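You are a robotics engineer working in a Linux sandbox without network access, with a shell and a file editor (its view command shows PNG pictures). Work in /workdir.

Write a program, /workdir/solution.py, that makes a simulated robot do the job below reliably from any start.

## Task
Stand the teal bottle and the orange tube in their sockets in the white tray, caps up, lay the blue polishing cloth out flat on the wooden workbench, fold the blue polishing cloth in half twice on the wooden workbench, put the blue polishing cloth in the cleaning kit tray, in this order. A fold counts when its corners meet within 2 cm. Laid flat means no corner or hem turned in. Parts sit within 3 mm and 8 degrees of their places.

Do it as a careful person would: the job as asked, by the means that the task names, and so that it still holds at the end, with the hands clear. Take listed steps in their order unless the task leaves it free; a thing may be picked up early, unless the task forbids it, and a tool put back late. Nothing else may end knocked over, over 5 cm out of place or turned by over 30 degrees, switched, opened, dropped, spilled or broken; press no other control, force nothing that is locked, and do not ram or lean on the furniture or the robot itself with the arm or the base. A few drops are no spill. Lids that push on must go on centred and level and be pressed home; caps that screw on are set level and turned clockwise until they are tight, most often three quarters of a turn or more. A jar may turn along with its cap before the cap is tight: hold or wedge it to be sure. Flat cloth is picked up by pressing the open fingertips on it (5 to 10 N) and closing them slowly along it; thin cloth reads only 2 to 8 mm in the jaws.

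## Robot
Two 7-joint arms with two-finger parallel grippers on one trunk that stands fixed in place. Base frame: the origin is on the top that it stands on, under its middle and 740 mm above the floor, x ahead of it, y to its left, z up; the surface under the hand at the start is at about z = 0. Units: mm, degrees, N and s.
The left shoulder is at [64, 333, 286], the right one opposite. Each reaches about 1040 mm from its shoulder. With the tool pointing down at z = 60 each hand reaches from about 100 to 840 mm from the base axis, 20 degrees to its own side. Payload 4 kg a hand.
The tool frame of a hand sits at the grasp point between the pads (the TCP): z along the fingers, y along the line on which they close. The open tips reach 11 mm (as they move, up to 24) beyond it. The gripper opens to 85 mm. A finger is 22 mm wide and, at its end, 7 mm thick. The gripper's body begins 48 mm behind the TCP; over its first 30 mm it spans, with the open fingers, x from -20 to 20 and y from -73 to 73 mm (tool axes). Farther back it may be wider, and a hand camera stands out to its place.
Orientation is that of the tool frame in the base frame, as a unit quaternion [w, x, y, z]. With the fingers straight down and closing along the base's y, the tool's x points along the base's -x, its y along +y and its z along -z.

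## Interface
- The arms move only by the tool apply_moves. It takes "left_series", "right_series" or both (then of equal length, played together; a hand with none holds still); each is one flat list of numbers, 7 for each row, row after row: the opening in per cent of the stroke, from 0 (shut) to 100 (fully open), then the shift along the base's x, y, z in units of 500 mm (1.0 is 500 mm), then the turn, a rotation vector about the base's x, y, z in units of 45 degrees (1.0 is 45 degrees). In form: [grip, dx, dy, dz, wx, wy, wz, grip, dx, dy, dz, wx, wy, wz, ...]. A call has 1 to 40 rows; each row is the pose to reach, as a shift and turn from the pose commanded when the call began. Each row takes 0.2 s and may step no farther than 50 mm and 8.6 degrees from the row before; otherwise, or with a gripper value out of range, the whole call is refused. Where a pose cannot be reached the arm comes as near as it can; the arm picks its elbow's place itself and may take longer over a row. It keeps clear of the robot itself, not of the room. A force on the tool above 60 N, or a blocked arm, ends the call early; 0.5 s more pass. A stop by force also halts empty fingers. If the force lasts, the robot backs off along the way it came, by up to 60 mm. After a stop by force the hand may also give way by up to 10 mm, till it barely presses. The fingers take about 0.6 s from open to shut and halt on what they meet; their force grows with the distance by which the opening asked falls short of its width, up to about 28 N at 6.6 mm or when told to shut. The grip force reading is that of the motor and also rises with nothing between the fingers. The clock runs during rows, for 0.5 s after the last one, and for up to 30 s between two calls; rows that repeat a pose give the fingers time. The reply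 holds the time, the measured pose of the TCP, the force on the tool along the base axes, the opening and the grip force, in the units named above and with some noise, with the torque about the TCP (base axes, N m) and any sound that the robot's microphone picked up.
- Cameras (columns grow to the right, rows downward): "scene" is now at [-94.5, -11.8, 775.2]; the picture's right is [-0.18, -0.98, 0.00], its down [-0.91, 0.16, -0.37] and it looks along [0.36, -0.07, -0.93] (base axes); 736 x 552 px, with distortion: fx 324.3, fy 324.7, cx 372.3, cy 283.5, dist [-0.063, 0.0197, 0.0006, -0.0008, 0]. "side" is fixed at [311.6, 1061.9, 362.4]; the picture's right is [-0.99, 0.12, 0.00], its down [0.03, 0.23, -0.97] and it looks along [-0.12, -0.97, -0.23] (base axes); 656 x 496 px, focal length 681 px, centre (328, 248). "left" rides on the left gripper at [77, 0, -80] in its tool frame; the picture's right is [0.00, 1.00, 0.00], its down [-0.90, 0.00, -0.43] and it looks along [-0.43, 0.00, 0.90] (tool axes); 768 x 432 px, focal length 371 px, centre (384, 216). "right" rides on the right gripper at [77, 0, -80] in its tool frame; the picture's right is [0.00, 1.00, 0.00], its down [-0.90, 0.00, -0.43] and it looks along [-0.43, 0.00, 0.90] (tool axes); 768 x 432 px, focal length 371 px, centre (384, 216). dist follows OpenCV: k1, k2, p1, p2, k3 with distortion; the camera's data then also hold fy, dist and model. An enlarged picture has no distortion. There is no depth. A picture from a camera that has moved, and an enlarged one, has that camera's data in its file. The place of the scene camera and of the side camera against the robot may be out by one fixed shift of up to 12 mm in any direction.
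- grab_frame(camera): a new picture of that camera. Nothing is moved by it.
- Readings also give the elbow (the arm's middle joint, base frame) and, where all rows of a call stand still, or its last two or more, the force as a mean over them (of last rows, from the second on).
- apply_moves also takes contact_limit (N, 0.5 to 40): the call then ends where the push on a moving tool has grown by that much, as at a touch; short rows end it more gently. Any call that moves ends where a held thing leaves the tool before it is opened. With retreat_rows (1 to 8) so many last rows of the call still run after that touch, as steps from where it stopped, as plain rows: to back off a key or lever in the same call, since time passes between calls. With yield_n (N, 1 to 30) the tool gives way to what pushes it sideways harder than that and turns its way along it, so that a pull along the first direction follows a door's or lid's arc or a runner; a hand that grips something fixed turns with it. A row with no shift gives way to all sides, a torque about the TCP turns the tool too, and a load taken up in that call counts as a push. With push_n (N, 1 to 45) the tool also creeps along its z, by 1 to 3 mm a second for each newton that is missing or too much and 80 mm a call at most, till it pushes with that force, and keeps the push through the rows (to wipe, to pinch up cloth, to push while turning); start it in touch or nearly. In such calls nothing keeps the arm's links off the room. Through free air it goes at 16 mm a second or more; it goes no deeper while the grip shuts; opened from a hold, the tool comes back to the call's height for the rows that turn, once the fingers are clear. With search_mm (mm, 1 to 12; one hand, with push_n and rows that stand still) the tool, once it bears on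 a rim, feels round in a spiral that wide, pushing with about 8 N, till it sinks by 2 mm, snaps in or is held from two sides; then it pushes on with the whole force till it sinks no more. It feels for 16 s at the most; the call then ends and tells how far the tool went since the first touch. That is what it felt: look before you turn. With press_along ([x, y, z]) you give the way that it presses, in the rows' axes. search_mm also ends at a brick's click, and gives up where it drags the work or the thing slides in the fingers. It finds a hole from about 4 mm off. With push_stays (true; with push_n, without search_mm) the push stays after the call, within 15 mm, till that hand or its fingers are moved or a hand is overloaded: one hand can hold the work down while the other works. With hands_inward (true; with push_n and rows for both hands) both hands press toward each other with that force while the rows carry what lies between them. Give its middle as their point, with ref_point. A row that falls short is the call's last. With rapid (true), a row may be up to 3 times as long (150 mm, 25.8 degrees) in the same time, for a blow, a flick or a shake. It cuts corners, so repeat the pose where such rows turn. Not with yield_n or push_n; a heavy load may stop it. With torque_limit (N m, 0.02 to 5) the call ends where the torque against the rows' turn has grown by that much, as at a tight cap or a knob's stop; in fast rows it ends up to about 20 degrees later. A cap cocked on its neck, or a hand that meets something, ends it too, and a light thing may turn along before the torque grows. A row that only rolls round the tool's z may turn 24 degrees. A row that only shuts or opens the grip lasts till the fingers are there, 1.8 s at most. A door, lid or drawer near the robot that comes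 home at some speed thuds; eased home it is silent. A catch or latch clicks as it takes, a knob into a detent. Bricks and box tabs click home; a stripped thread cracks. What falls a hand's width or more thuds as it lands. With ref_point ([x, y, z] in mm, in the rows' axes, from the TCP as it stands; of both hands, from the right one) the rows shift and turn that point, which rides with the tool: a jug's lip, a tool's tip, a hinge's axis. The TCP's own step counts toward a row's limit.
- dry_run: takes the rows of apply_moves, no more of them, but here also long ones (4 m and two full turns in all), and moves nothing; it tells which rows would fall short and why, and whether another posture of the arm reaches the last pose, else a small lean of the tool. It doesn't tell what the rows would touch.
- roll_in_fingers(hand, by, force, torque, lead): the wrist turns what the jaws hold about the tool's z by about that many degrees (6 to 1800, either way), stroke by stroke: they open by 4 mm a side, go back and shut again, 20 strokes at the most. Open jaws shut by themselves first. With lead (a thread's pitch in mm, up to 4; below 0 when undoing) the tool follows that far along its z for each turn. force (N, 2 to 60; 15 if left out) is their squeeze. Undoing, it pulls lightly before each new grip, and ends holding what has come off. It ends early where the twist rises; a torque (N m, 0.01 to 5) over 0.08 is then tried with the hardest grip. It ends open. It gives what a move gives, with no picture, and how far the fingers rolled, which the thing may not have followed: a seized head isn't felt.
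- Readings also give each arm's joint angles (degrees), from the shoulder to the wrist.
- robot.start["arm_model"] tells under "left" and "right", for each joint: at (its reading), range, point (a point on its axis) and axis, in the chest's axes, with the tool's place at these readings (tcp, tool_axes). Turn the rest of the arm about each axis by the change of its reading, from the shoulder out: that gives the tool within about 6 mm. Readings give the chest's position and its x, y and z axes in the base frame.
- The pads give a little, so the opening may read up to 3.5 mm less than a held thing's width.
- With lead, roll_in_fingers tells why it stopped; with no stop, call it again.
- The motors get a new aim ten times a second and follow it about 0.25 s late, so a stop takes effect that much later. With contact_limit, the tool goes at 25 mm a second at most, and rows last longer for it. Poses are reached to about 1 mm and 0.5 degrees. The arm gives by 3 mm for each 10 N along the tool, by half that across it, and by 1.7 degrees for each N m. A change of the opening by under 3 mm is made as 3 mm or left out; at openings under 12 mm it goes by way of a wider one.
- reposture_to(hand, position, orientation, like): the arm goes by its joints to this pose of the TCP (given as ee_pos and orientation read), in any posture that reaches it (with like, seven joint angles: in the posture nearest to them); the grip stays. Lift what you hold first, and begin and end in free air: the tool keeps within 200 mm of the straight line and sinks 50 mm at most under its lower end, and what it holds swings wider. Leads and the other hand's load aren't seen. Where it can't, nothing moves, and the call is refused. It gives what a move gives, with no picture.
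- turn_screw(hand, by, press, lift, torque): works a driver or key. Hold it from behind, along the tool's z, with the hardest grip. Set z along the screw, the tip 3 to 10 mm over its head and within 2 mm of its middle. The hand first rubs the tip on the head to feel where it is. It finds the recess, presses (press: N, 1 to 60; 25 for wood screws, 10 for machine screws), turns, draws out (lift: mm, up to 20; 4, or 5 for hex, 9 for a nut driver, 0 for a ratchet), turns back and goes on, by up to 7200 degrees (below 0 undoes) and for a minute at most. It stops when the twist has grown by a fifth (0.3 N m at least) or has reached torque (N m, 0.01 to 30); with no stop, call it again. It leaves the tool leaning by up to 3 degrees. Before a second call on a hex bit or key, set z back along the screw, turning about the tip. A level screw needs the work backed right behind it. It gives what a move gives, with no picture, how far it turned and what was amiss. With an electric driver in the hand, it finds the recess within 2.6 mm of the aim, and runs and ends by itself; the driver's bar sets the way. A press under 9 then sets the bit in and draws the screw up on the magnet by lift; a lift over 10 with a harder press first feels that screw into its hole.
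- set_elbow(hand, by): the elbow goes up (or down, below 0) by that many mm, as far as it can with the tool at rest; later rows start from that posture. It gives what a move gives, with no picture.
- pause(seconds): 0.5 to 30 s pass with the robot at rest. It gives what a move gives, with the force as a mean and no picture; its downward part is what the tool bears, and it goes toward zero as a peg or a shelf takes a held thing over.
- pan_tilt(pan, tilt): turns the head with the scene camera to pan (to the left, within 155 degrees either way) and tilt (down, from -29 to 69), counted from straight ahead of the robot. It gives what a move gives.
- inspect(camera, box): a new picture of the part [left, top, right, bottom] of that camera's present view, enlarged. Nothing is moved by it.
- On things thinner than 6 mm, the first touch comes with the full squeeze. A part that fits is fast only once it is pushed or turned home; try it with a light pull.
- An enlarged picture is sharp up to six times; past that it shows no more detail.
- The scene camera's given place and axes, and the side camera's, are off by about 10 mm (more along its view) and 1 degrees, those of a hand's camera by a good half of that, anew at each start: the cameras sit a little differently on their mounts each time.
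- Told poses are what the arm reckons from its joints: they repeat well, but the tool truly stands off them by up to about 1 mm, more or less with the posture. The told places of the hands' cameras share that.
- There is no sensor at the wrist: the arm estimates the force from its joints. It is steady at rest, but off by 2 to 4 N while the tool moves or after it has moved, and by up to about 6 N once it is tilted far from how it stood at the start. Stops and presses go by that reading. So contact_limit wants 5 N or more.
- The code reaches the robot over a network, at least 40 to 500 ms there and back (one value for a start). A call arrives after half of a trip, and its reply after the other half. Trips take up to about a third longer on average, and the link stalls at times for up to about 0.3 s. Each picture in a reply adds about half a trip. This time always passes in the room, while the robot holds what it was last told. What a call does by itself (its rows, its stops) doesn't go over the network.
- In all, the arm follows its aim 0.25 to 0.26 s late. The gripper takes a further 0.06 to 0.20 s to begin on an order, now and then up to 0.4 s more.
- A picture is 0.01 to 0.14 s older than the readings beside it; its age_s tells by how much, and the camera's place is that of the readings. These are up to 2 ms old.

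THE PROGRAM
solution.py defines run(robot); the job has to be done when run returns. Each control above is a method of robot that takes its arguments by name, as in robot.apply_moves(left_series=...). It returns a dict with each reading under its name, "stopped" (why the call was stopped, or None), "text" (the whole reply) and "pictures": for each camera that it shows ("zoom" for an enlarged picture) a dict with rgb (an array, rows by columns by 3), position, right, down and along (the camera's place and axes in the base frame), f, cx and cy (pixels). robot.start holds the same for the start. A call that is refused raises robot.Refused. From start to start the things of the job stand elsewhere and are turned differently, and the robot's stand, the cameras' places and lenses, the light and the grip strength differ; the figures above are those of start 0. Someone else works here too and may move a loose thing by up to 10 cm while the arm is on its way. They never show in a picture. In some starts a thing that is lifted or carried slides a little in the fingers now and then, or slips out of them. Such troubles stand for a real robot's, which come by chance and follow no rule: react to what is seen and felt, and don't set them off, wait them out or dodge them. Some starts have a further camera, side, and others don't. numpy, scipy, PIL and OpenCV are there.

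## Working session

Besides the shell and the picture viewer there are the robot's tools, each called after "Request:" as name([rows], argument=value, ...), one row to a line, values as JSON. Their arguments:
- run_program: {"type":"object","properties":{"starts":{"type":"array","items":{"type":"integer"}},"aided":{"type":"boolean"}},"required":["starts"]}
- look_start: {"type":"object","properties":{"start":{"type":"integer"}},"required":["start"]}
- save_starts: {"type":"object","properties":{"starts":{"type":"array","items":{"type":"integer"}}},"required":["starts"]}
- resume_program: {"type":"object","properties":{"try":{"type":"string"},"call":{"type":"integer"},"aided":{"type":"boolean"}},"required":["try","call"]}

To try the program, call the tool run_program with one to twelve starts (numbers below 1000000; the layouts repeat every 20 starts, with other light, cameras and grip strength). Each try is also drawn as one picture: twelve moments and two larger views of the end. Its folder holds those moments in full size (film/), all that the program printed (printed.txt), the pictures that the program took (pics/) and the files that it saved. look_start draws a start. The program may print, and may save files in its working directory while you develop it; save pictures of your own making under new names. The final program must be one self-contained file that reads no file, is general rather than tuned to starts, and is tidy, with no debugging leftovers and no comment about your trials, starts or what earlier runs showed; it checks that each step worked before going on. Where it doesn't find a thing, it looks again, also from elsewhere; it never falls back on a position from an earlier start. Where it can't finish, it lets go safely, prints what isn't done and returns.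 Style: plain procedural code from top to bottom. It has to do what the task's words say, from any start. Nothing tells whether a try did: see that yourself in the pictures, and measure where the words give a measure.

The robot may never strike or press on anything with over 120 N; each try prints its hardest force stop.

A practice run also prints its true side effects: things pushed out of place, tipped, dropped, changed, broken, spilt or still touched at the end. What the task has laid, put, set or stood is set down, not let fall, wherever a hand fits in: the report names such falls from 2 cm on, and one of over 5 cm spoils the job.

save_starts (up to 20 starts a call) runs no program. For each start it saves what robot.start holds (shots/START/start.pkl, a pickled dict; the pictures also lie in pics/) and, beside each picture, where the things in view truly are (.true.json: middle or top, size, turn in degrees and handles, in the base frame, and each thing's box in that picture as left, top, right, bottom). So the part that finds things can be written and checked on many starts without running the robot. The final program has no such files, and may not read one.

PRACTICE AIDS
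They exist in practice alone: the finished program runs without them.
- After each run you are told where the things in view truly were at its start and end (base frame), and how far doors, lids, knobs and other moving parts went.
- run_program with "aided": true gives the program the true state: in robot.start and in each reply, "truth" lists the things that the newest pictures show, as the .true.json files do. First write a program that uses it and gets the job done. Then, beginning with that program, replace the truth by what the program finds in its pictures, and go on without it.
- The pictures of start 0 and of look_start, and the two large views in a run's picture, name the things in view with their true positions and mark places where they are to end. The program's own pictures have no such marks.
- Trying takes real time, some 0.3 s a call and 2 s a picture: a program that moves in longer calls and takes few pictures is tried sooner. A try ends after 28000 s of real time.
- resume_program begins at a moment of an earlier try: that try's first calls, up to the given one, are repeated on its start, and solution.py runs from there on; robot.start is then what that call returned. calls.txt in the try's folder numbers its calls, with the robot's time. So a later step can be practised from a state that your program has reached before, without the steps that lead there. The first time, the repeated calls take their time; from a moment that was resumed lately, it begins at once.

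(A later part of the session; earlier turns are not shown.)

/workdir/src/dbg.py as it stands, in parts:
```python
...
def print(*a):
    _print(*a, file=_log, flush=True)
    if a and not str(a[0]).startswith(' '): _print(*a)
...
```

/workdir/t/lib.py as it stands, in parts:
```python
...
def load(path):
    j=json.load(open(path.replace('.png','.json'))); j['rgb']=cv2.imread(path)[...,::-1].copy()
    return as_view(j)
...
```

```bash
cd /workdir && cat src/d_cloth.py
```

```text
# -------------------------------------------------------- seeing the cloth

def see_cloth(view, z=2.0):
    """The outline of the cloth."""
    rgb, cells = overhead(view, view["position"] + 400 * view["axes"][:, 2], 450, z, 1.0)
    found = patches(morph(coloured(rgb, "blue"), cv2.MORPH_OPEN, 3), 4000)
    if not found:
        return None
    contour = max(cv2.findContours(found[0].astype(np.uint8), cv2.RETR_EXTERNAL, cv2.CHAIN_APPROX_NONE)[0], key=len)
    return cells[contour[:, 0, 1], contour[:, 0, 0]]


def see_wall(view):
    """Notes where the bench ends at the wall, if the picture shows it."""
    rgb, cells = overhead(view, (720, view["position"][1] + 120), 120, 0, 2.0)
    wood = np.nonzero(coloured(rgb, "wood").mean(1) > 0.5)[0]
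    if len(wood) > 10 and wood[-1] < len(rgb) - 15 and rgb[wood[-1] + 12].any(1).mean() > 0.8:
        state["wall"] = cells[wood[-1], 0, 0]


def overview(place):
    """Parks the left hand and sees the cloth's outline from above with the right one."""
    others = [(420, 60), (420, -130), (420, 200), (300, 60)]
    for _ in range(7):
        place = np.clip(place, (280, -330), (520, 200))
        p, r = viewpoint(at(place - 48 * LEFT, 0), -90, -36, 400)
        travel({"right": [leg("right", p, r, STROKE)],
                "left": [leg("left", [330, max(370, place[1] + 300), 180], attitude(20), STROKE)]})
        view = look()
        see_wall(view)
        outline = see_cloth(view)
        if outline is None and not others:
            break
        middle = others.pop(0) if outline is None else np.clip(rectangle(outline)[0], (280, -330), (520, 200))
        if outline is not None and np.linalg.norm(middle - place) < 55:
            return outline
        place = middle
    raise Trouble("the cloth was not found")


def fit_line(points):
    """A point and the direction of the line through these points, and their scatter about it."""
    middle = points.mean(0)
    _, spread, axes = np.linalg.svd(points - middle, full_matrices=False)
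    return middle, axes[0], spread[-1] / np.sqrt(len(points))


def meeting(a, b):
    return a[0] + a[1] * np.linalg.lstsq(np.c_[a[1], -b[1]], b[0] - a[0], rcond=None)[0][0]


def quadrilateral(outline):
    """Where the outline's four sides meet: far left, near left, near right and far right."""
    middle, axis, _, _ = rectangle(outline)
    lines = []
    for angle in wrap(heading(axis), 90) + np.arange(4) * 90:
        out, along = (outline - middle) @ toward(angle), (outline - middle) @ toward(angle + 90)
        side = outline[(out > 0) & (np.abs(along) < 0.75 * along.max())]
        lines.append(fit_line(side if len(side) > 5 else outline[out > 0]))
    return np.array([meeting(lines[i], lines[(i + 1) % 4]) for i in range(4)])


def outermost(outline, guess, a, b):
    """The corner of the tightest right angle, open against a and b, round the outline near the guess."""
    distances = np.linalg.norm(outline - guess, axis=1)
    near = outline[distances < distances.min() + 30]
    return np.linalg.solve([a, b], [np.percentile(near @ a, 95), np.percentile(near @ b, 95)])


def free_corners(outline):
    """The sharp right angles of an outline, best first: their flaw, tip and heading into the cloth."""
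    found = []
    for i, point in enumerate(outline):
        edges = [fit_line(outline[(i + way * np.arange(3, 28)) % len(outline)]) for way in (1, -1)]
        a, b = (edge[1] * np.sign(edge[1] @ (edge[0] - point)) for edge in edges)
        if abs(a @ b) < 0.6:
            tip, inward = meeting(*edges), unit(a + b)
            if depth_in(outline, tip + 15 * inward) > 0:
                flaw = edges[0][2] + edges[1][2] + 4 * abs(a @ b) + np.linalg.norm(tip - point) / 3
                found.append((flaw, tip, heading(inward)))
    corners = []
    for corner in sorted(found, key=lambda corner: corner[0]):
        if all(np.linalg.norm(corner[1] - other[1]) > 40 for other in corners):
            corners.append(corner)
    return corners


def shape_of(outline):
    """What the outline shows: the cloth "flat", in "half", in "quarters" or "crumpled"."""
    corners = quadrilateral(outline)
    sides = np.linalg.norm(corners - np.roll(corners, 1, 0), axis=1) / CLOTH
    missing = max(np.linalg.norm(outline - corner, axis=1).min() for corner in corners)
    print('shape', np.round(sides * CLOTH), round(missing), 'wall', round(state["wall"])) #DBG
    whole, halved = np.abs(sides - 1) < 0.09, np.abs(sides - 0.49) < 0.11
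    if np.all(np.abs(sides - 1) < 0.05) and missing < 19:
        return "flat"
    if whole[::2].all() and halved[1::2].all() and missing < 25:
        return "half"
    if halved.all() and missing < 30:
        return "quarters"
    return "crumpled"


def unmoved(outline, spot):
    """Whether the right camera still finds the cloth's outline round this spot where it was."""
    rgb, cells = overhead(look(), spot, 42, 3, 3.0)
    depth = np.array([depth_in(outline, cell) for cell in cells.reshape(-1, 2)])
    wrong = np.where(depth > 0, coloured(rgb, "wood").ravel(), coloured(rgb, "blue").ravel())
    print('  unmoved %.3f' % np.mean(wrong & (np.abs(depth) > 8))) #DBG
    return np.mean(wrong & (np.abs(depth) > 8)) < 0.06


# ------------------------------------------------------- handling the cloth

def hover(outline, tips, axes, widths):
    """Brings the open hands over their spots and makes sure that the cloth is still under them."""
    travel({hand: [tip_leg(hand, at(tips[hand], 60), axes[hand], widths[hand])] for hand in tips})
    if "right" in tips and not unmoved(outline, tips["right"][:2]):
        raise Trouble("the cloth has been moved")


def pinch(outline, spots, axes, width, push):
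    """Presses the open fingertips on the cloth and closes them evenly along it."""
    hover(outline, spots, axes, dict.fromkeys(spots, width))
    hands = list(spots)
    for width in (width, width + 6):
        travel({hand: [tip_leg(hand, at(spots[hand], z), axes[hand], width) for z in (14, 7)] for hand in hands})
        openings = [width] * 4 + [0.7 * width, 0.4 * width] + [0] * 3
        play({hand: [(*pose(hand), opening) for opening in openings] for hand in hands}, push_n=push)
        hands = [hand for hand in hands if not holding(hand)]
        if not hands:
            return
        print('missed', hands) #DBG
        travel({hand: [tip_leg(hand, at(spots[hand], 25), axes[hand], width)] for hand in hands})
    raise Trouble("the fingers took up no cloth")


def nip(outline, edges, inward, depths, axes, push, roll):
    """Takes up all layers at an edge: one finger stays on the cloth, the other rolls in from the bare bench."""
    def place(hand, opening):
        r = tipped(axes[hand], -inward, np.degrees(np.arctan2(roll, max(opening, 14) + 7)))
        outward = unit(np.cross(r[:, 2], np.cross(at(-inward, 0), r[:, 2])))
        return at(edges[hand] + depths[hand] * inward, 0) + outward * opening / 2, r

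    widths = {hand: depths[hand] + 7 + roll for hand in edges}
    first = {hand: place(hand, widths[hand]) for hand in edges}
    hover(outline, {hand: first[hand][0] for hand in edges}, {hand: first[hand][1] for hand in edges}, widths)
    travel({hand: [tip_leg(hand, first[hand][0] + (9 + roll / 2) * UP, first[hand][1])] for hand in edges})
    asked = [1, 1, 1, 1, 0.8, 0.6, 0.4, 0.24, 0, 0, 0]
    reached = [1, 1, 1, 0.8, 0.6, 0.4, 0.24, 0.1, 0.1, 0.1, 0.1]
    rows = {hand: [] for hand in edges}
    for hand in edges:
        origin = pose(hand)[0] + 14 * first[hand][1][:, 2] - first[hand][0]
        for share, lagging in zip(asked, reached):
            tip, r = place(hand, lagging * widths[hand])
            rows[hand].append((origin + tip - 14 * r[:, 2], r, share * widths[hand]))
    play(rows, push_n=push)
    print('held', [gap(hand) for hand in edges]) #DBG
    if not all(holding(hand) for hand in edges):
        raise Trouble("the fingers took up no cloth")


def let_go(axes, way, opening):
    """Opens the fingers on the laid cloth and draws them out of it."""
    set_fingers(axes, opening)
    travel({hand: [leg(hand, pose(hand)[0] - 30 * pose(hand)[1][:, 2] + at(8 * way, 0)),
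                   leg(hand, at(pose(hand)[0][:2] + 25 * way, 110), axes[hand])] for hand in axes})


def smooth(ends, axes, way, floor=0.0):
    """Strokes the top layers out to these ends: one finger holds them while the other opens away from it."""
    def stroke(hand, short, z, opening):
        return tip_leg(hand, at(ends[hand] - short * way, floor + z), tipped(axes[hand], way, -4), opening)

    travel({hand: [stroke(hand, 72, 55, 0), stroke(hand, 72, 4, 0)] for hand in ends}, 160.0)
    play({hand: [stroke(hand, 72 - opening / 2, 4 + opening / 29, opening) for opening in np.arange(1, 10) * 80 / 9]
          for hand in ends})
    travel({hand: [stroke(hand, 32, 50, 80), stroke(hand, 10, 55, 0)] for hand in ends})
    dbg_report('opened') #DBG
    r = tipped(axes["right"], way, 15)
    travel({"right": [tip_leg("right", at(ends["right"] - 4 * way, floor + z), r, 0) for z in (35, 2, 2, 2, 2, 55)]}, 100.0)


def work_middle():
    """The line on the bench, beside the tray, along which the cloth is worked."""
    return float(np.clip(state["tray"]["middle"][1] + 420, 20, 45))


def spread(outline):
    """Lifts the cloth by two corners, lets it hang out and lays it by drawing it forward over the bench."""
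    corners = free_corners(outline)
    print('corners', [(round(f, 1), *np.round(p), round(b)) for f, p, b in corners[:4]]) #DBG
    pairs = [dict(left=a, right=b) for a in corners for b in corners
             if a[1][1] > b[1][1] and 130 < np.linalg.norm(a[1] - b[1]) < 1.05 * CLOTH]
    if pairs:
        chosen = min(pairs, key=lambda pair: sum(flaw - tip[0] / 100 for flaw, tip, _ in pair.values()))
    else:
        tip = outline[outline[:, 0].argmax()]
        chosen = dict(right=corners[0] if corners else (0, tip, heading(outline.mean(0) - tip)))
    spots, first, last = {}, {}, {}
    for hand, (_, tip, inward) in chosen.items():
        inward += V['twist'][hand] #DBG
        spots[hand] = tip + 7 * toward(inward)
        yaw = SIDE[hand] * (wrap(SIDE[hand] * inward + 90 - 20, 180) + 20)
        first[hand] = attitude(yaw)
        last[hand] = attitude(yaw + wrap(-SIDE[hand] * 45 - yaw, 180))
    pinch(outline, spots, first, 54, 8)
    middle, half = work_middle(), CLOTH / 2 - 20

    def hold(hand, x, z, tilt, slant=0.0):
        across, sag = half * toward(slant)
        tip = [x, middle + SIDE[hand] * across, z - 2 * sag * (hand == "right")]
        return tip_leg(hand, tip, turn([0.3 * slant, 0, 0]) @ tipped(last[hand], AHEAD, tilt))

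    travel({hand: [leg(hand, at(pose(hand)[0], 110)), hold(hand, 320, 200, 20), hold(hand, 200, 282, 38)]
            for hand in spots}, 150.0)
    # Hanging askew for a moment takes some of the skew out of the weave.
    travel({hand: [hold(hand, 200, 312, 45, V['slant'])] * 3 + [hold(hand, 200, 282, 38)] for hand in spots}, 150.0)
    path = ((295, 238, 26), (470, 62, 8), (525, 28, V['tilt'] / 2), (545, 26, V['tilt']))
    travel({hand: [hold(hand, *point) for point in path] for hand in spots}, 130.0)
    set_fingers(spots, 40)
    travel({hand: [leg(hand, at(pose(hand)[0], 80))] for hand in spots})
    return np.array([425, middle])


def fold_once(outline):
    """Lifts the flat cloth by the ends of its middle line, so that it hangs in half, and lays it toward the robot."""
    far_left, near_left, near_right, far_right = quadrilateral(outline)
    across, ahead = unit(near_left - near_right), unit(far_left - near_left + far_right - near_right)
    near_left, near_right = outermost(outline, near_left, -ahead, across), outermost(outline, near_right, -ahead, -across)
    print('near', I(near_left), I(near_right)) #DBG
    across = unit(near_left - near_right)
    middle = (near_left + near_right) / 2 + CLOTH / 2 * ahead
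    spots = {hand: middle + SIDE[hand] * (CLOTH / 2 - 15) * across for hand in HANDS}
    pinch(outline, spots, {hand: attitude(heading(across) - 90 + SIDE[hand] * 90) for hand in HANDS}, 68, 9)
    axes = {hand: attitude(SIDE[hand] * 90) for hand in HANDS}
    crease = np.array([360.0, work_middle()])

    def hold(hand, short, z, tilt):
        tip = crease + short * AHEAD + SIDE[hand] * (CLOTH / 2 - 15) * LEFT
        return tip_leg(hand, at(tip, z), tipped(axes[hand], -AHEAD, tilt))

    travel({hand: [tip_leg(hand, at(tip_of(hand), 137), pose(hand)[1]), hold(hand, 207, 132, 18)] for hand in HANDS}, 140.0)
    path = ((97, 98, 18), (47, 58, 15), (15, 24, 15), (0, 7, 15))
    travel({hand: [hold(hand, *point) for point in path] for hand in HANDS}, 110.0)
    let_go(axes, -AHEAD / 2, 30)
    return crease + 58 * AHEAD


def fold_again(outline):
    """Takes the strip's left end at both its corners, turns it over onto the right end and smooths it."""
    far_left, near_left, near_right, far_right = quadrilateral(outline)
    way = unit(far_right - far_left)
    out = toward(heading(way) + 90)
    axes = {"right": attitude(heading(out) - 180, 6), "left": attitude(heading(out), 6)}
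    edges = {"right": outermost(outline, far_left, -way, out) - V['side'] * out}
    apart = max(88.0, (edges["right"] - near_left) @ out - 20)
    edges["left"] = near_left + ((edges["right"] - near_left) @ out - apart) * out
    ends = {"right": outermost(outline, far_right, way, out) - V['side'] * out - V['short'] * way}
    ends["left"] = near_right + ((ends["right"] - near_right) @ out - apart) * out
    print('apart %d' % apart) #DBG
    depths = {"right": V['depth'], "left": 41}
    travel({"right": [leg("right", at(edges["right"] + 220 * way, 170), attitude(-150))],
            "left": [leg("left", at(edges["left"] - 100 * way - 25 * out, 150), attitude(10))]})
    nip(outline, edges, way, depths, axes, 9, 1.2)
    dbg_report('nipped') #DBG

    def hold(hand, share, z, turned):
        first, last = edges[hand] + (depths[hand] - 2) * way, ends[hand] - (depths[hand] - {"right": 13, "left": 7}[hand]) * way
        r = tipped(axes[hand], way, turned * {"right": 55, "left": 31}[hand])
        return tip_leg(hand, at(first + share * (last - first), z), r)

    path = ((0.04, 30, 0), (0.2, 68, 0.1), (0.45, 84, 0.45), (0.7, 72, 0.8), (0.9, 42, 0.93), (1, 21, 1))
    travel({hand: [hold(hand, *point) for point in path] for hand in HANDS}, 125.0)
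    dbg_report('laid') #DBG
    set_fingers(HANDS, 24)
    travel({hand: [leg(hand, pose(hand)[0] + at(25 * way, 6)), leg(hand, pose(hand)[0] + at(45 * way, 30)),
                   tip_leg(hand, at(ends[hand] - 50 * way, 65), axes[hand], 0)] for hand in HANDS}, 110.0)
    smooth({"right": ends["right"] + 2 * out, "left": ends["left"] + 4 * out}, axes, way)
    travel({"left": [leg("left", at(ends["left"] - 340 * way - 20 * out, 150), attitude(20), STROKE)],
            "right": [leg("right", at(ends["right"], 170), attitude(-140), STROKE)]})
    return ends["right"] - 70 * way - 50 * out


def compartment():
    """The middle of the tray's large compartment."""
    tray = state["tray"]
    divider = (state["sockets"]["teal"][:2] - tray["middle"]) @ tray["axis"] + 34
    return tray["middle"] + (divider + tray["length"] / 2 - 2) / 2 * tray["axis"]


def put_away(outline):
    """Takes the folded cloth by its four corners together and lays it in the tray along its diagonal."""
    corners = quadrilateral(outline)
    i = {'S': 3, 'K': 1}[V['grip']] #DBG
    lead = unit(unit(corners[i] - corners[i - 1]) + unit(corners[i] - corners[i - 3]))
    corner = outermost(outline, corners[i], toward(heading(lead) + 45), toward(heading(lead) - 45))
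    corner += lead * ((outline @ lead).max() - corner @ lead)
    way = toward(heading(state["tray"]["axis"]) - 135)
    yaw, depth, middle = heading(lead) - 90, V['D'], compartment()
    spin = heading(way) - heading(lead)
    swing("right", at(corner, 150), yaw, 0, depth + 10)
    nip(outline, {"right": corner}, -lead, {"right": depth}, {"right": attitude(yaw)}, 10, 2.5)
    dbg_report('nipped') #DBG
    here, r = tip_of("right")[:2], attitude(yaw + spin)

    def hold(along, z, tilt):
        return tip_leg("right", at(middle + along * way, z), tipped(r, way, tilt))

    travel({"right": [tip_leg("right", at(here - 25 * lead, 70), attitude(yaw)),
                      tip_leg("right", at(here - 30 * lead, 200), attitude(yaw)),
                      tip_leg("right", at((here + middle - 100 * way) / 2, 200), tipped(attitude(yaw + spin / 2), way, 14)),
                      hold(-100, 200, 27), hold(-100, 183, 28)]}, 150.0)
    travel({"right": [hold(-65, 135, 25), hold(70 - depth, 80, 25), hold(106 - depth, V['zend'], 20)]}, 110.0)
    let_go({"right": r}, 0.3 * way, 36)
    outline = see_cloth(view_from(at(middle, 0), -90, -25, 300), 8)
    dbg_report('in tray') #DBG
    if V['grip'] == 'S' and outline is not None:
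        end = outermost(outline, middle + 100 * way, toward(heading(way) + 45), toward(heading(way) - 45)) - 16 * way
        r = attitude(heading(way) - 90)
        swing("right", at(end - 72 * way, 150), heading(way) - 90, 0, 0)
        smooth({"right": end}, {"right": r}, way, 4.0)
        move("right", at(pose("right")[0], 160))
        view_from(at(middle, 0), -90, -25, 300)
        dbg_report('smoothed') #DBG
    return middle
```

```bash
cd /workdir && cat src/e_job.py src/dbg.py t/r2.py t/plan.py t/lib.py t/fake.py
```

```text
# ----------------------------------------------------------------- the job

def lies_in_tray():
    """Whether the cloth lies, still folded, within the tray's large compartment."""
    outline = see_cloth(view_from(at(compartment(), 0), -90, -25, 300), 8)
    if outline is None:
        return False
    along = state["tray"]["axis"]
    reach = np.abs((outline - compartment()) @ np.array([along, [-along[1], along[0]]]).T).max()
    print('reach %d' % reach) #DBG
    return reach < 102 and shape_of(outline) == "quarters"


def clear_of_tray(outline):
    """How far the outline keeps from the tray."""
    tray = state["tray"]
    local = (outline - tray["middle"]) @ np.array([tray["axis"], toward(heading(tray["axis"]) + 90)]).T
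    return (np.abs(local) - [tray["length"] / 2, tray["width"] / 2]).max(1).min()


def do_cloth():
    """Takes the cloth on from shape to shape; from the start again where a step has not given its shape."""
    shapes = ["crumpled", "flat", "half", "quarters"]
    actions = [spread, fold_once, fold_again, put_away]
    place, stage = np.array([380.0, work_middle()]), 0
    for _ in range(V['rounds']):
        outline = overview(place)
        if clear_of_tray(outline) < 10:
            break
        seen = shapes.index(shape_of(outline))
        if stage or _: dbg_report(shapes[stage + 1] if stage < 3 else 'again', False) #DBG
        stage = seen if seen <= stage + 1 else 0
        try:
            place = actions[stage](outline)
        except Trouble as trouble:
            print(f"Working on the cloth ({shapes[stage]}): {trouble}")
            withdraw()
            place = rectangle(outline)[0]
        if stage == 3 and lies_in_tray():
            return
    raise Trouble("the cloth is not lying folded in the tray")


def begin(robot):
    start = robot.start
    state.update(robot=robot, now=start, model=start["arm_model"], chest=np.array(start["chest position"], float),
                 opening=dict.fromkeys(HANDS, STROKE), mount=np.zeros(6), wall=715.0, parts={})
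    as_view(start["pictures"]["right"])




_print = print
_log = open('log.txt', 'w')
def print(*a):
    _print(*a, file=_log, flush=True)
    if a and not str(a[0]).startswith(' '): _print(*a)
np.set_printoptions(legacy='1.25', suppress=True)


def trace(reply, hands, goals={}):
    for h, g in goals.items():
        e = np.linalg.norm(pose(h)[0] - g[0]); a = np.linalg.norm(turn_between(pose(h)[1], g[1]))
        if (e > 12 or a > 4) and not reply['stopped']: print('  SHORT', h, round(e), round(a), np.round(joints(h)), reply['text'].splitlines()[-1][:200])
    print('  t%.0f' % reply['time'], *['%s p%s g%.1f F%s el%d' % (h[0], np.round(reply[h+'_ee_pos']).astype(int), reply[h+'_finger_gap'], np.round(reply[h+'_contact_force']).astype(int), reply[h+'_elbow'][2]) for h in hands], reply['stopped'] or '', *[k for k in reply if 'leant' in k or 'sound' in k or 'heard' in k or 'short' in k])


def I(v): return ' '.join('%d' % x for x in np.round(np.ravel(v)))


def dbg_report(name, fresh=True):
    if 'true' not in state or (name in V.get('skip', ())): return
    if fresh and name not in ('in tray', 'smoothed'): look()
    C = state['true']; D = C[:, None] - C[None]
    if name == 'flat': print(name, I(C), 'sides', I([np.linalg.norm(C[i] - C[i - 1]) for i in range(4)]), 'open', state['open'], 'top', state['top'])
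    elif name == 'half': print(name, 'L', I(C[3] - C[0]), 'R', I(C[2] - C[1]), 'at', I(C[0, :2]), I(C[1, :2]))
    else: print(name, 'x', I(C[:, 0] - C[1, 0]), 'y', I(C[:, 1] - C[1, 1]), 'z', I(C[:, 2]), '= %d / %d' % (np.linalg.norm(D[..., :2], axis=-1).max(), np.linalg.norm(D, axis=-1).max()), 't%d' % state['now']['time'])


def which():
    s = state['robot'].start
    return min(TABLE, key=lambda k: np.abs(np.array(TABLE[k]) - [*s['left_ee_pos'], *s['right_ee_pos']]).sum())


_call = call
def call(name, **arguments):
    reply = _call(name, **arguments)
    if name == 'grab_frame':
        for c in reply.get('truth', []):
            if c['name'] == 'blue polishing cloth':
                state.update(true=np.array(c['own_corners'], float), open=c['lies_open'], top=c['top_z'])
                print('  TRUTH', np.round(c['own_corners']).astype(int).tolist(), 'open', c['lies_open'], 'top', c['top_z'])
            elif 'mist' in c['name'] or 'swab' in c['name']:
                print('  PART', c['name'][:6], c.get('centre'), c.get('yaw'), c.get('tilt'))
    return reply




V = dict(twist={'left': -28, 'right': 6}, slant=30, tilt=-25, side=18, short=4, depth=45, rounds=3, skip=('opened', 'laid'))


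def spread2d():
    C = state['true']; return np.linalg.norm((C[:, None] - C[None])[..., :2], axis=-1).max()


def transfer(outline, tray):
    corners = quadrilateral(outline)
    i = 3
    lead = unit(unit(corners[i] - corners[i - 1]) + unit(corners[i] - corners[i - 3]))
    corner = outermost(outline, corners[i], toward(heading(lead) + 45), toward(heading(lead) - 45))
    corner += lead * ((outline @ lead).max() - corner @ lead)
    way = toward(heading(state["tray"]["axis"]) - 135)
    yaw, depth, middle, floor = heading(lead) - 90, V['D'], compartment() if tray else np.array([420., work_middle() - 60]), 4 * tray
    spin = heading(way) - heading(lead)
    swing("right", at(corner, 150), yaw, 0, depth + 10)
    nip(outline, {"right": corner}, -lead, {"right": depth}, {"right": attitude(yaw)}, 10, 2.5)
    dbg_report('  nipped')
    here, r = tip_of("right")[:2], attitude(yaw + spin)

    def hold(along, z, tilt):
        return tip_leg("right", at(middle + along * way, z), tipped(r, way, tilt))

    up = [tip_leg("right", at(here - 25 * lead, 70), attitude(yaw)), tip_leg("right", at(here - 30 * lead, 200), attitude(yaw))]
    if tray:
        travel({"right": up + [tip_leg("right", at((here + middle - 100 * way) / 2, 200), tipped(attitude(yaw + spin / 2), way, 14)),
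                               hold(-100, 200, 27), hold(-100, 183, 28)]}, 150.0)
        path = [hold(-65, 135, 25)]
    else:
        travel({"right": up + [hold(-150, 165, 20)]}, 150.0)
        path = [hold(-100, 128, 25)]
    travel({"right": path + [hold(60 - depth, 70, 15), hold(96 - depth, 30 + floor, V['rt'] / 2), hold(106 - depth, V['z'] + floor, V['rt'])]}, 110.0)
    set_fingers(["right"], 40)
    p, rr = pose("right")
    travel({"right": [leg("right", p - 15 * rr[:, 2] + 15 * UP), leg("right", at(p, 110), r)]})
    return middle


def drag(outline):
    corners = quadrilateral(outline)
    way = unit(corners[1] - corners[3])
    k = outline[(outline @ way).argmax()] - 35 * way
    r = attitude(heading(way) - 180 - 90)
    swing("right", at(k, 150), heading(way) - 270, 0, 0)
    travel({"right": [tip_leg("right", at(k, 50), r, 0), tip_leg("right", at(k, 2), r, 0)]}, 120.0)
    travel({"right": [tip_leg("right", at(k + 45 * way, 2), r, 0), tip_leg("right", at(k + 45 * way, 110), r, 0)]}, 80.0)
    return rectangle(outline)[0] + 45 * way


def run(robot):
    begin(robot)
    mode = PLAN[which()]
    print('V', mode)
    try:
        lower_elbows()
        survey_tray()
        if mode == 'parts':
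            for colour in ('orange', 'teal'):
                stand_part(colour)
                print('stood', colour, state['now']['time'])
            return
        V.update(mode)
        place = np.array([380.0, work_middle()])
        for name, action in (('flat', spread), ('half', fold_once), ('quarters', fold_again)):
            outline = overview(place) if name == 'flat' else outline
            place = action(outline)
            outline = overview(place)
            shape_of(outline)
            dbg_report(name, False)
        for n in range(2):
            if spread2d() > 40: return
            outline = overview(transfer(outline, False))
            dbg_report('moved', False)
            if spread2d() > 22 and spread2d() < 50:
                outline = overview(drag(outline))
                dbg_report('dragged', False)
        if spread2d() > 30: return
        transfer(outline, True)
        print(lies_in_tray())
        dbg_report('in tray')
    except Trouble as e:
        print('TROUBLE', e)

import sys,pickle
# plan.py testfile 'dict literal start->variant' : builds solution.py with a start table
plan=eval(sys.argv[2]); tab={}
for k in plan:
    s=pickle.load(open(f'/workdir/shots/{k}/start.pkl','rb')); tab[k]=[*s['left_ee_pos'],*s['right_ee_pos']]
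src=open(sys.argv[1]).read()+f"\nPLAN = {plan!r}\nTABLE = {tab!r}\n"
open('/tmp/plan_test.py','w').write(src)
import subprocess; subprocess.run(['/workdir/mk.sh','/tmp/plan_test.py']); print(list(plan))
import pickle, glob, json, time, numpy as np, cv2
exec(''.join(open(f).read() for f in sorted(glob.glob('/workdir/src/[a-z]_*.py'))))
np.set_printoptions(precision=2, suppress=True, linewidth=160)
def trace(*a): pass
def dbg_report(*a): pass
def fresh(k=0):
    s=pickle.load(open(f'/workdir/shots/{k}/start.pkl','rb')); state.pop('gain',0)
    state.update(now=s, chest=np.array(s['chest position'],float), model=s['arm_model'], opening={h:85 for h in HANDS}, mount=np.zeros(6), wall=715.)
def load(path):
    j=json.load(open(path.replace('.png','.json'))); j['rgb']=cv2.imread(path)[...,::-1].copy()
    return as_view(j)
def run_dir(d):
    """sets gain and mount of a run; gives its right pictures"""
    fresh(0); F=sorted(glob.glob(d+'/pics/*_right.png')); load(F[0])
    try:
        for l in open(d+'/log.txt'):
            if l.startswith('  mount'): state['mount']=np.array(l.split('[')[1].split(']')[0].split(),float)
    except FileNotFoundError: pass
    return F
def show(ims, cols=3, out='/workdir/v/a.png'):
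    ims=[(np.clip(i,0,1)*255).astype(np.uint8)[...,::-1] if i.dtype!=np.uint8 else i[...,::-1] for i in ims]
    h=max(i.shape[0] for i in ims); w=max(i.shape[1] for i in ims)
    ims=[np.pad(i,((0,h-i.shape[0]),(0,w-i.shape[1]),(0,0))) for i in ims]
    while len(ims)%cols: ims.append(ims[0]*0)
    cv2.imwrite(out,np.vstack([np.hstack(ims[i:i+cols]) for i in range(0,len(ims),cols)]))
"""kinematics-only stand-in robot: checks postures of solution.py offline"""
import sys,pickle,numpy as np
from scipy.spatial.transform import Rotation
import os
_src=open('/workdir/solution.py').read()
for _a,_b in eval(os.environ.get('SUBS','[]')): assert _a in _src,_a; _src=_src.replace(_a,_b)
G={}; exec(_src,G)
class Fake:
    class Refused(Exception): pass
    def __init__(s,k,truths):
        s.start=pickle.load(open(f'/workdir/shots/{k}/start.pkl','rb')); s.now=dict(s.start); s.truths=truths; s.t=0
    def setq(s,h,q):
        p,r,P,A=G['forward'](h,q); x,y,z,w=Rotation.from_matrix(r).as_quat()
        s.now.update({h+'_joint angles':q,h+'_ee_pos':p,h+'_orientation':[w,x,y,z],h+'_elbow':P[3]})
    def rep(s,dt): s.t+=dt; s.now['time']=s.t; s.now['stopped']=None; s.now['text']=''; return dict(s.now)
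    def apply_moves(s,**kw):
        for h in G['HANDS']:
            if h+'_series' in kw:
                rows=np.array(kw[h+'_series']).reshape(-1,7); p,r=G['pose'](h); q=G['joints'](h)
                last=np.zeros(7)
                for x in rows:
                    assert np.linalg.norm(x[1:4]-last[1:4])*500<=50 and np.linalg.norm(G['turn_between'](G['turn'](last[4:]*45),G['turn'](x[4:]*45)))<=8.6,'step'
                    last=x; q=G['follow'](h,q,(p+x[1:4]*500,G['turn'](x[4:]*45)@r))
                    if s.t>20: s.worst=min(getattr(s,'worst',(99,)),(round(G['room'](h,q),1),h,round(s.t)))
                s.setq(h,q); s.now[h+'_finger_gap']=max(2.3,rows[-1,0]*.85)
        return s.rep(len(rows)*.2+.8)
    def set_elbow(s,hand,by): s.setq(hand,G['swung'](hand,G['joints'](hand),by)); return s.rep(2)
    def reposture_to(s,hand,like,**k): s.setq(hand,np.array(like)); return s.rep(4)
    def pause(s,seconds): return s.rep(seconds)
    def grab_frame(s,camera):
        c=s.truths[0] if camera!='scene' or len(s.truths)==1 else s.truths.pop(0)
        return {'pictures':{camera:s.start['pictures'][camera]},'truth':[{'name':'blue polishing cloth','own_corners':c,'lies_open':0,'top_z':0}]}
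if __name__=='__main__':
    G['run'](Fake(int(sys.argv[1]) if len(sys.argv)>1 else 0,[[[296,162,13],[351,89,1],[385,-76,1],[431,176,1]],[[260,170,0],[260,-130,0],[560,-130,0],[560,170,0]],[[490,170,0],[490,-130,0],[490,-130,0],[490,170,0]]]))
```

```bash
cd /workdir && cat t/k1b.py; cat t/k1.py; ls t | tail -40; cat runs/037_start*/printed.txt | head -80; python3 -c "
import pickle
s=pickle.load(open('shots/0/start.pkl','rb'))
print(s['arm_model']['right'])"
```

```text
exec(open('/workdir/t/lib.py').read())
D=[]
for k in (41,42,48,52):
    fresh(k); R=pickle.load(open(f'/workdir/runs/037_start{k}/rec.pkl','rb')); t0=0
    for name,a,(q0,(p0,r0)),q1,(p1,r1),el,t,stop,text in R[5:]:
        if name=='apply_moves' and not stop:
            D.append((k,dict(state),q0,[(p0+x[1:4]*500,turn(x[4:]*45)@r0) for x in np.array(a['right_series']).reshape(-1,7)],q1,el[2],t-t0))
        t0=t
LIM=np.array(state['model']['right']['range'])
def fol(q,goal,m,k,mode,it=2):
    for _ in range(it):
        p, r, points, axes = forward('right', q)
        error = np.r_[(goal[0] - p) / 1000, cv2.Rodrigues(goal[1] @ r.T)[0].ravel()]
        J = np.vstack([np.cross(axes, p - points).T / 1000, axes.T])
        inv=J.T@np.linalg.inv(J@J.T+1e-5*np.eye(6))
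        ex=np.clip(q,LIM[:,0]+m,LIM[:,1]-m)-q
        if mode=='lin': push=k*ex
        elif mode=='sq': push=k*ex*np.abs(ex)/10
        q=q+np.degrees(inv@error)+(np.eye(7)-inv@J)@push
    return q
def score(m,k,mode,tail=0):
    E=[]
    for kk,st,q,G,q1,el,dt in D:
        state.update(st)
        for g in G+[G[-1]]*tail: q=fol(q,g,m,k,mode)
        E.append(forward('right',q)[2][3,2]-el)
    return np.array(E)
if __name__=='__main__':
  for mode in ('lin','sq'):
    for m in (17,20,23,26):
        for k in (0.2,0.4,0.8,1.3):
            E=score(m,k,mode); print(mode,m,k,'rms %.1f min %d max %d'%(np.sqrt((E**2).mean()),E.min(),E.max()))


V = {}
import pickle
REC = []
_c2 = call
def call(name, **a):
    before = joints('right'), pose('right')
    reply = _c2(name, **a)
    if name != 'grab_frame':
        REC.append((name, a, before, joints('right'), pose('right'), reply['right_elbow'], reply['time'], reply['stopped'], reply['text'][-300:]))
        pickle.dump(REC, open('rec.pkl', 'wb'))
    return reply


def run(robot):
    begin(robot)
    rng = np.random.default_rng(which())
    state['wall'] = 700.
    lower_elbows()
    while state['now']['time'] < 130:
        try:
            place = rng.uniform((250, -520), (480, -100))
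            yaw, lean = rng.uniform(-200, 20), rng.uniform(-20, 20)
            p, r = viewpoint(at(place, 0), yaw, lean, rng.uniform(300, 380))
            p[2] = max(p[2], 170)
            if end_posture('right', [(p, r, 85)]) is None: continue
            if rng.random() < 0.25:
                reposture('right', end_posture('right', [(p, r, 85)]))
            else:
                swing('right', p, yaw, lean)
        except Trouble as e:
            print('TROUBLE', str(e)[:100])
k1a.py
k1b.py
k1c.py
k1d.py
k1e.py
lib.py
one.py
ov.py
ov2.py
p1.py
p2.py
par.py
plan.py
plan0.py
r1.py
r2.py
r9.py
s1.py
s10.py
s11.py
s12.py
s13.py
s14.py
s15.py
s16.py
s17.py
s2.py
s3.py
s4.py
s5.py
s6.py
s7.py
s8.py
s9.py
side.py
sim.py
v1.py
v2.py
v3.py
v4.py
TROUBLE stopped in row 5 (right hand): the arm was blocked (upper arm on something outside); the commanded p
{'at': [8.71, 26.6, -30.59, 93.29, 14.6, 64.1, 136.92], 'range': [[-175.0, 175.0], [-126.0, 126.0], [-175.0, 175.0], [2.0, 145.0], [-175.0, 175.0], [-117.0, 117.0], [-175.0, 175.0]], 'point': [[60.0, -330.0, -128.3], [60.8, -335.3, 0.0], [154.9, -327.3, 188.2], [244.3, -308.1, 377.7], [377.6, -175.0, 288.3], [447.1, -109.7, 242.1], [447.0, -109.4, 74.7]], 'axis': [[0.0, 0.0, 1.0], [-0.1515, 0.9885, 0.0], [-0.4425, -0.0678, -0.8942], [-0.5802, 0.782, 0.2278], [-0.6573, -0.6147, 0.436], [-0.6827, 0.7307, 0.001], [0.0, -0.0014, 1.0]], 'slides': [False, False, False, False, False, False, False], 'tcp': [447.0, -109.2, -67.4], 'tool_axes': [[-1.0, 0.0005, 0.0], [0.0005, 1.0, 0.0014], [0.0, 0.0014, -1.0]]}
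```

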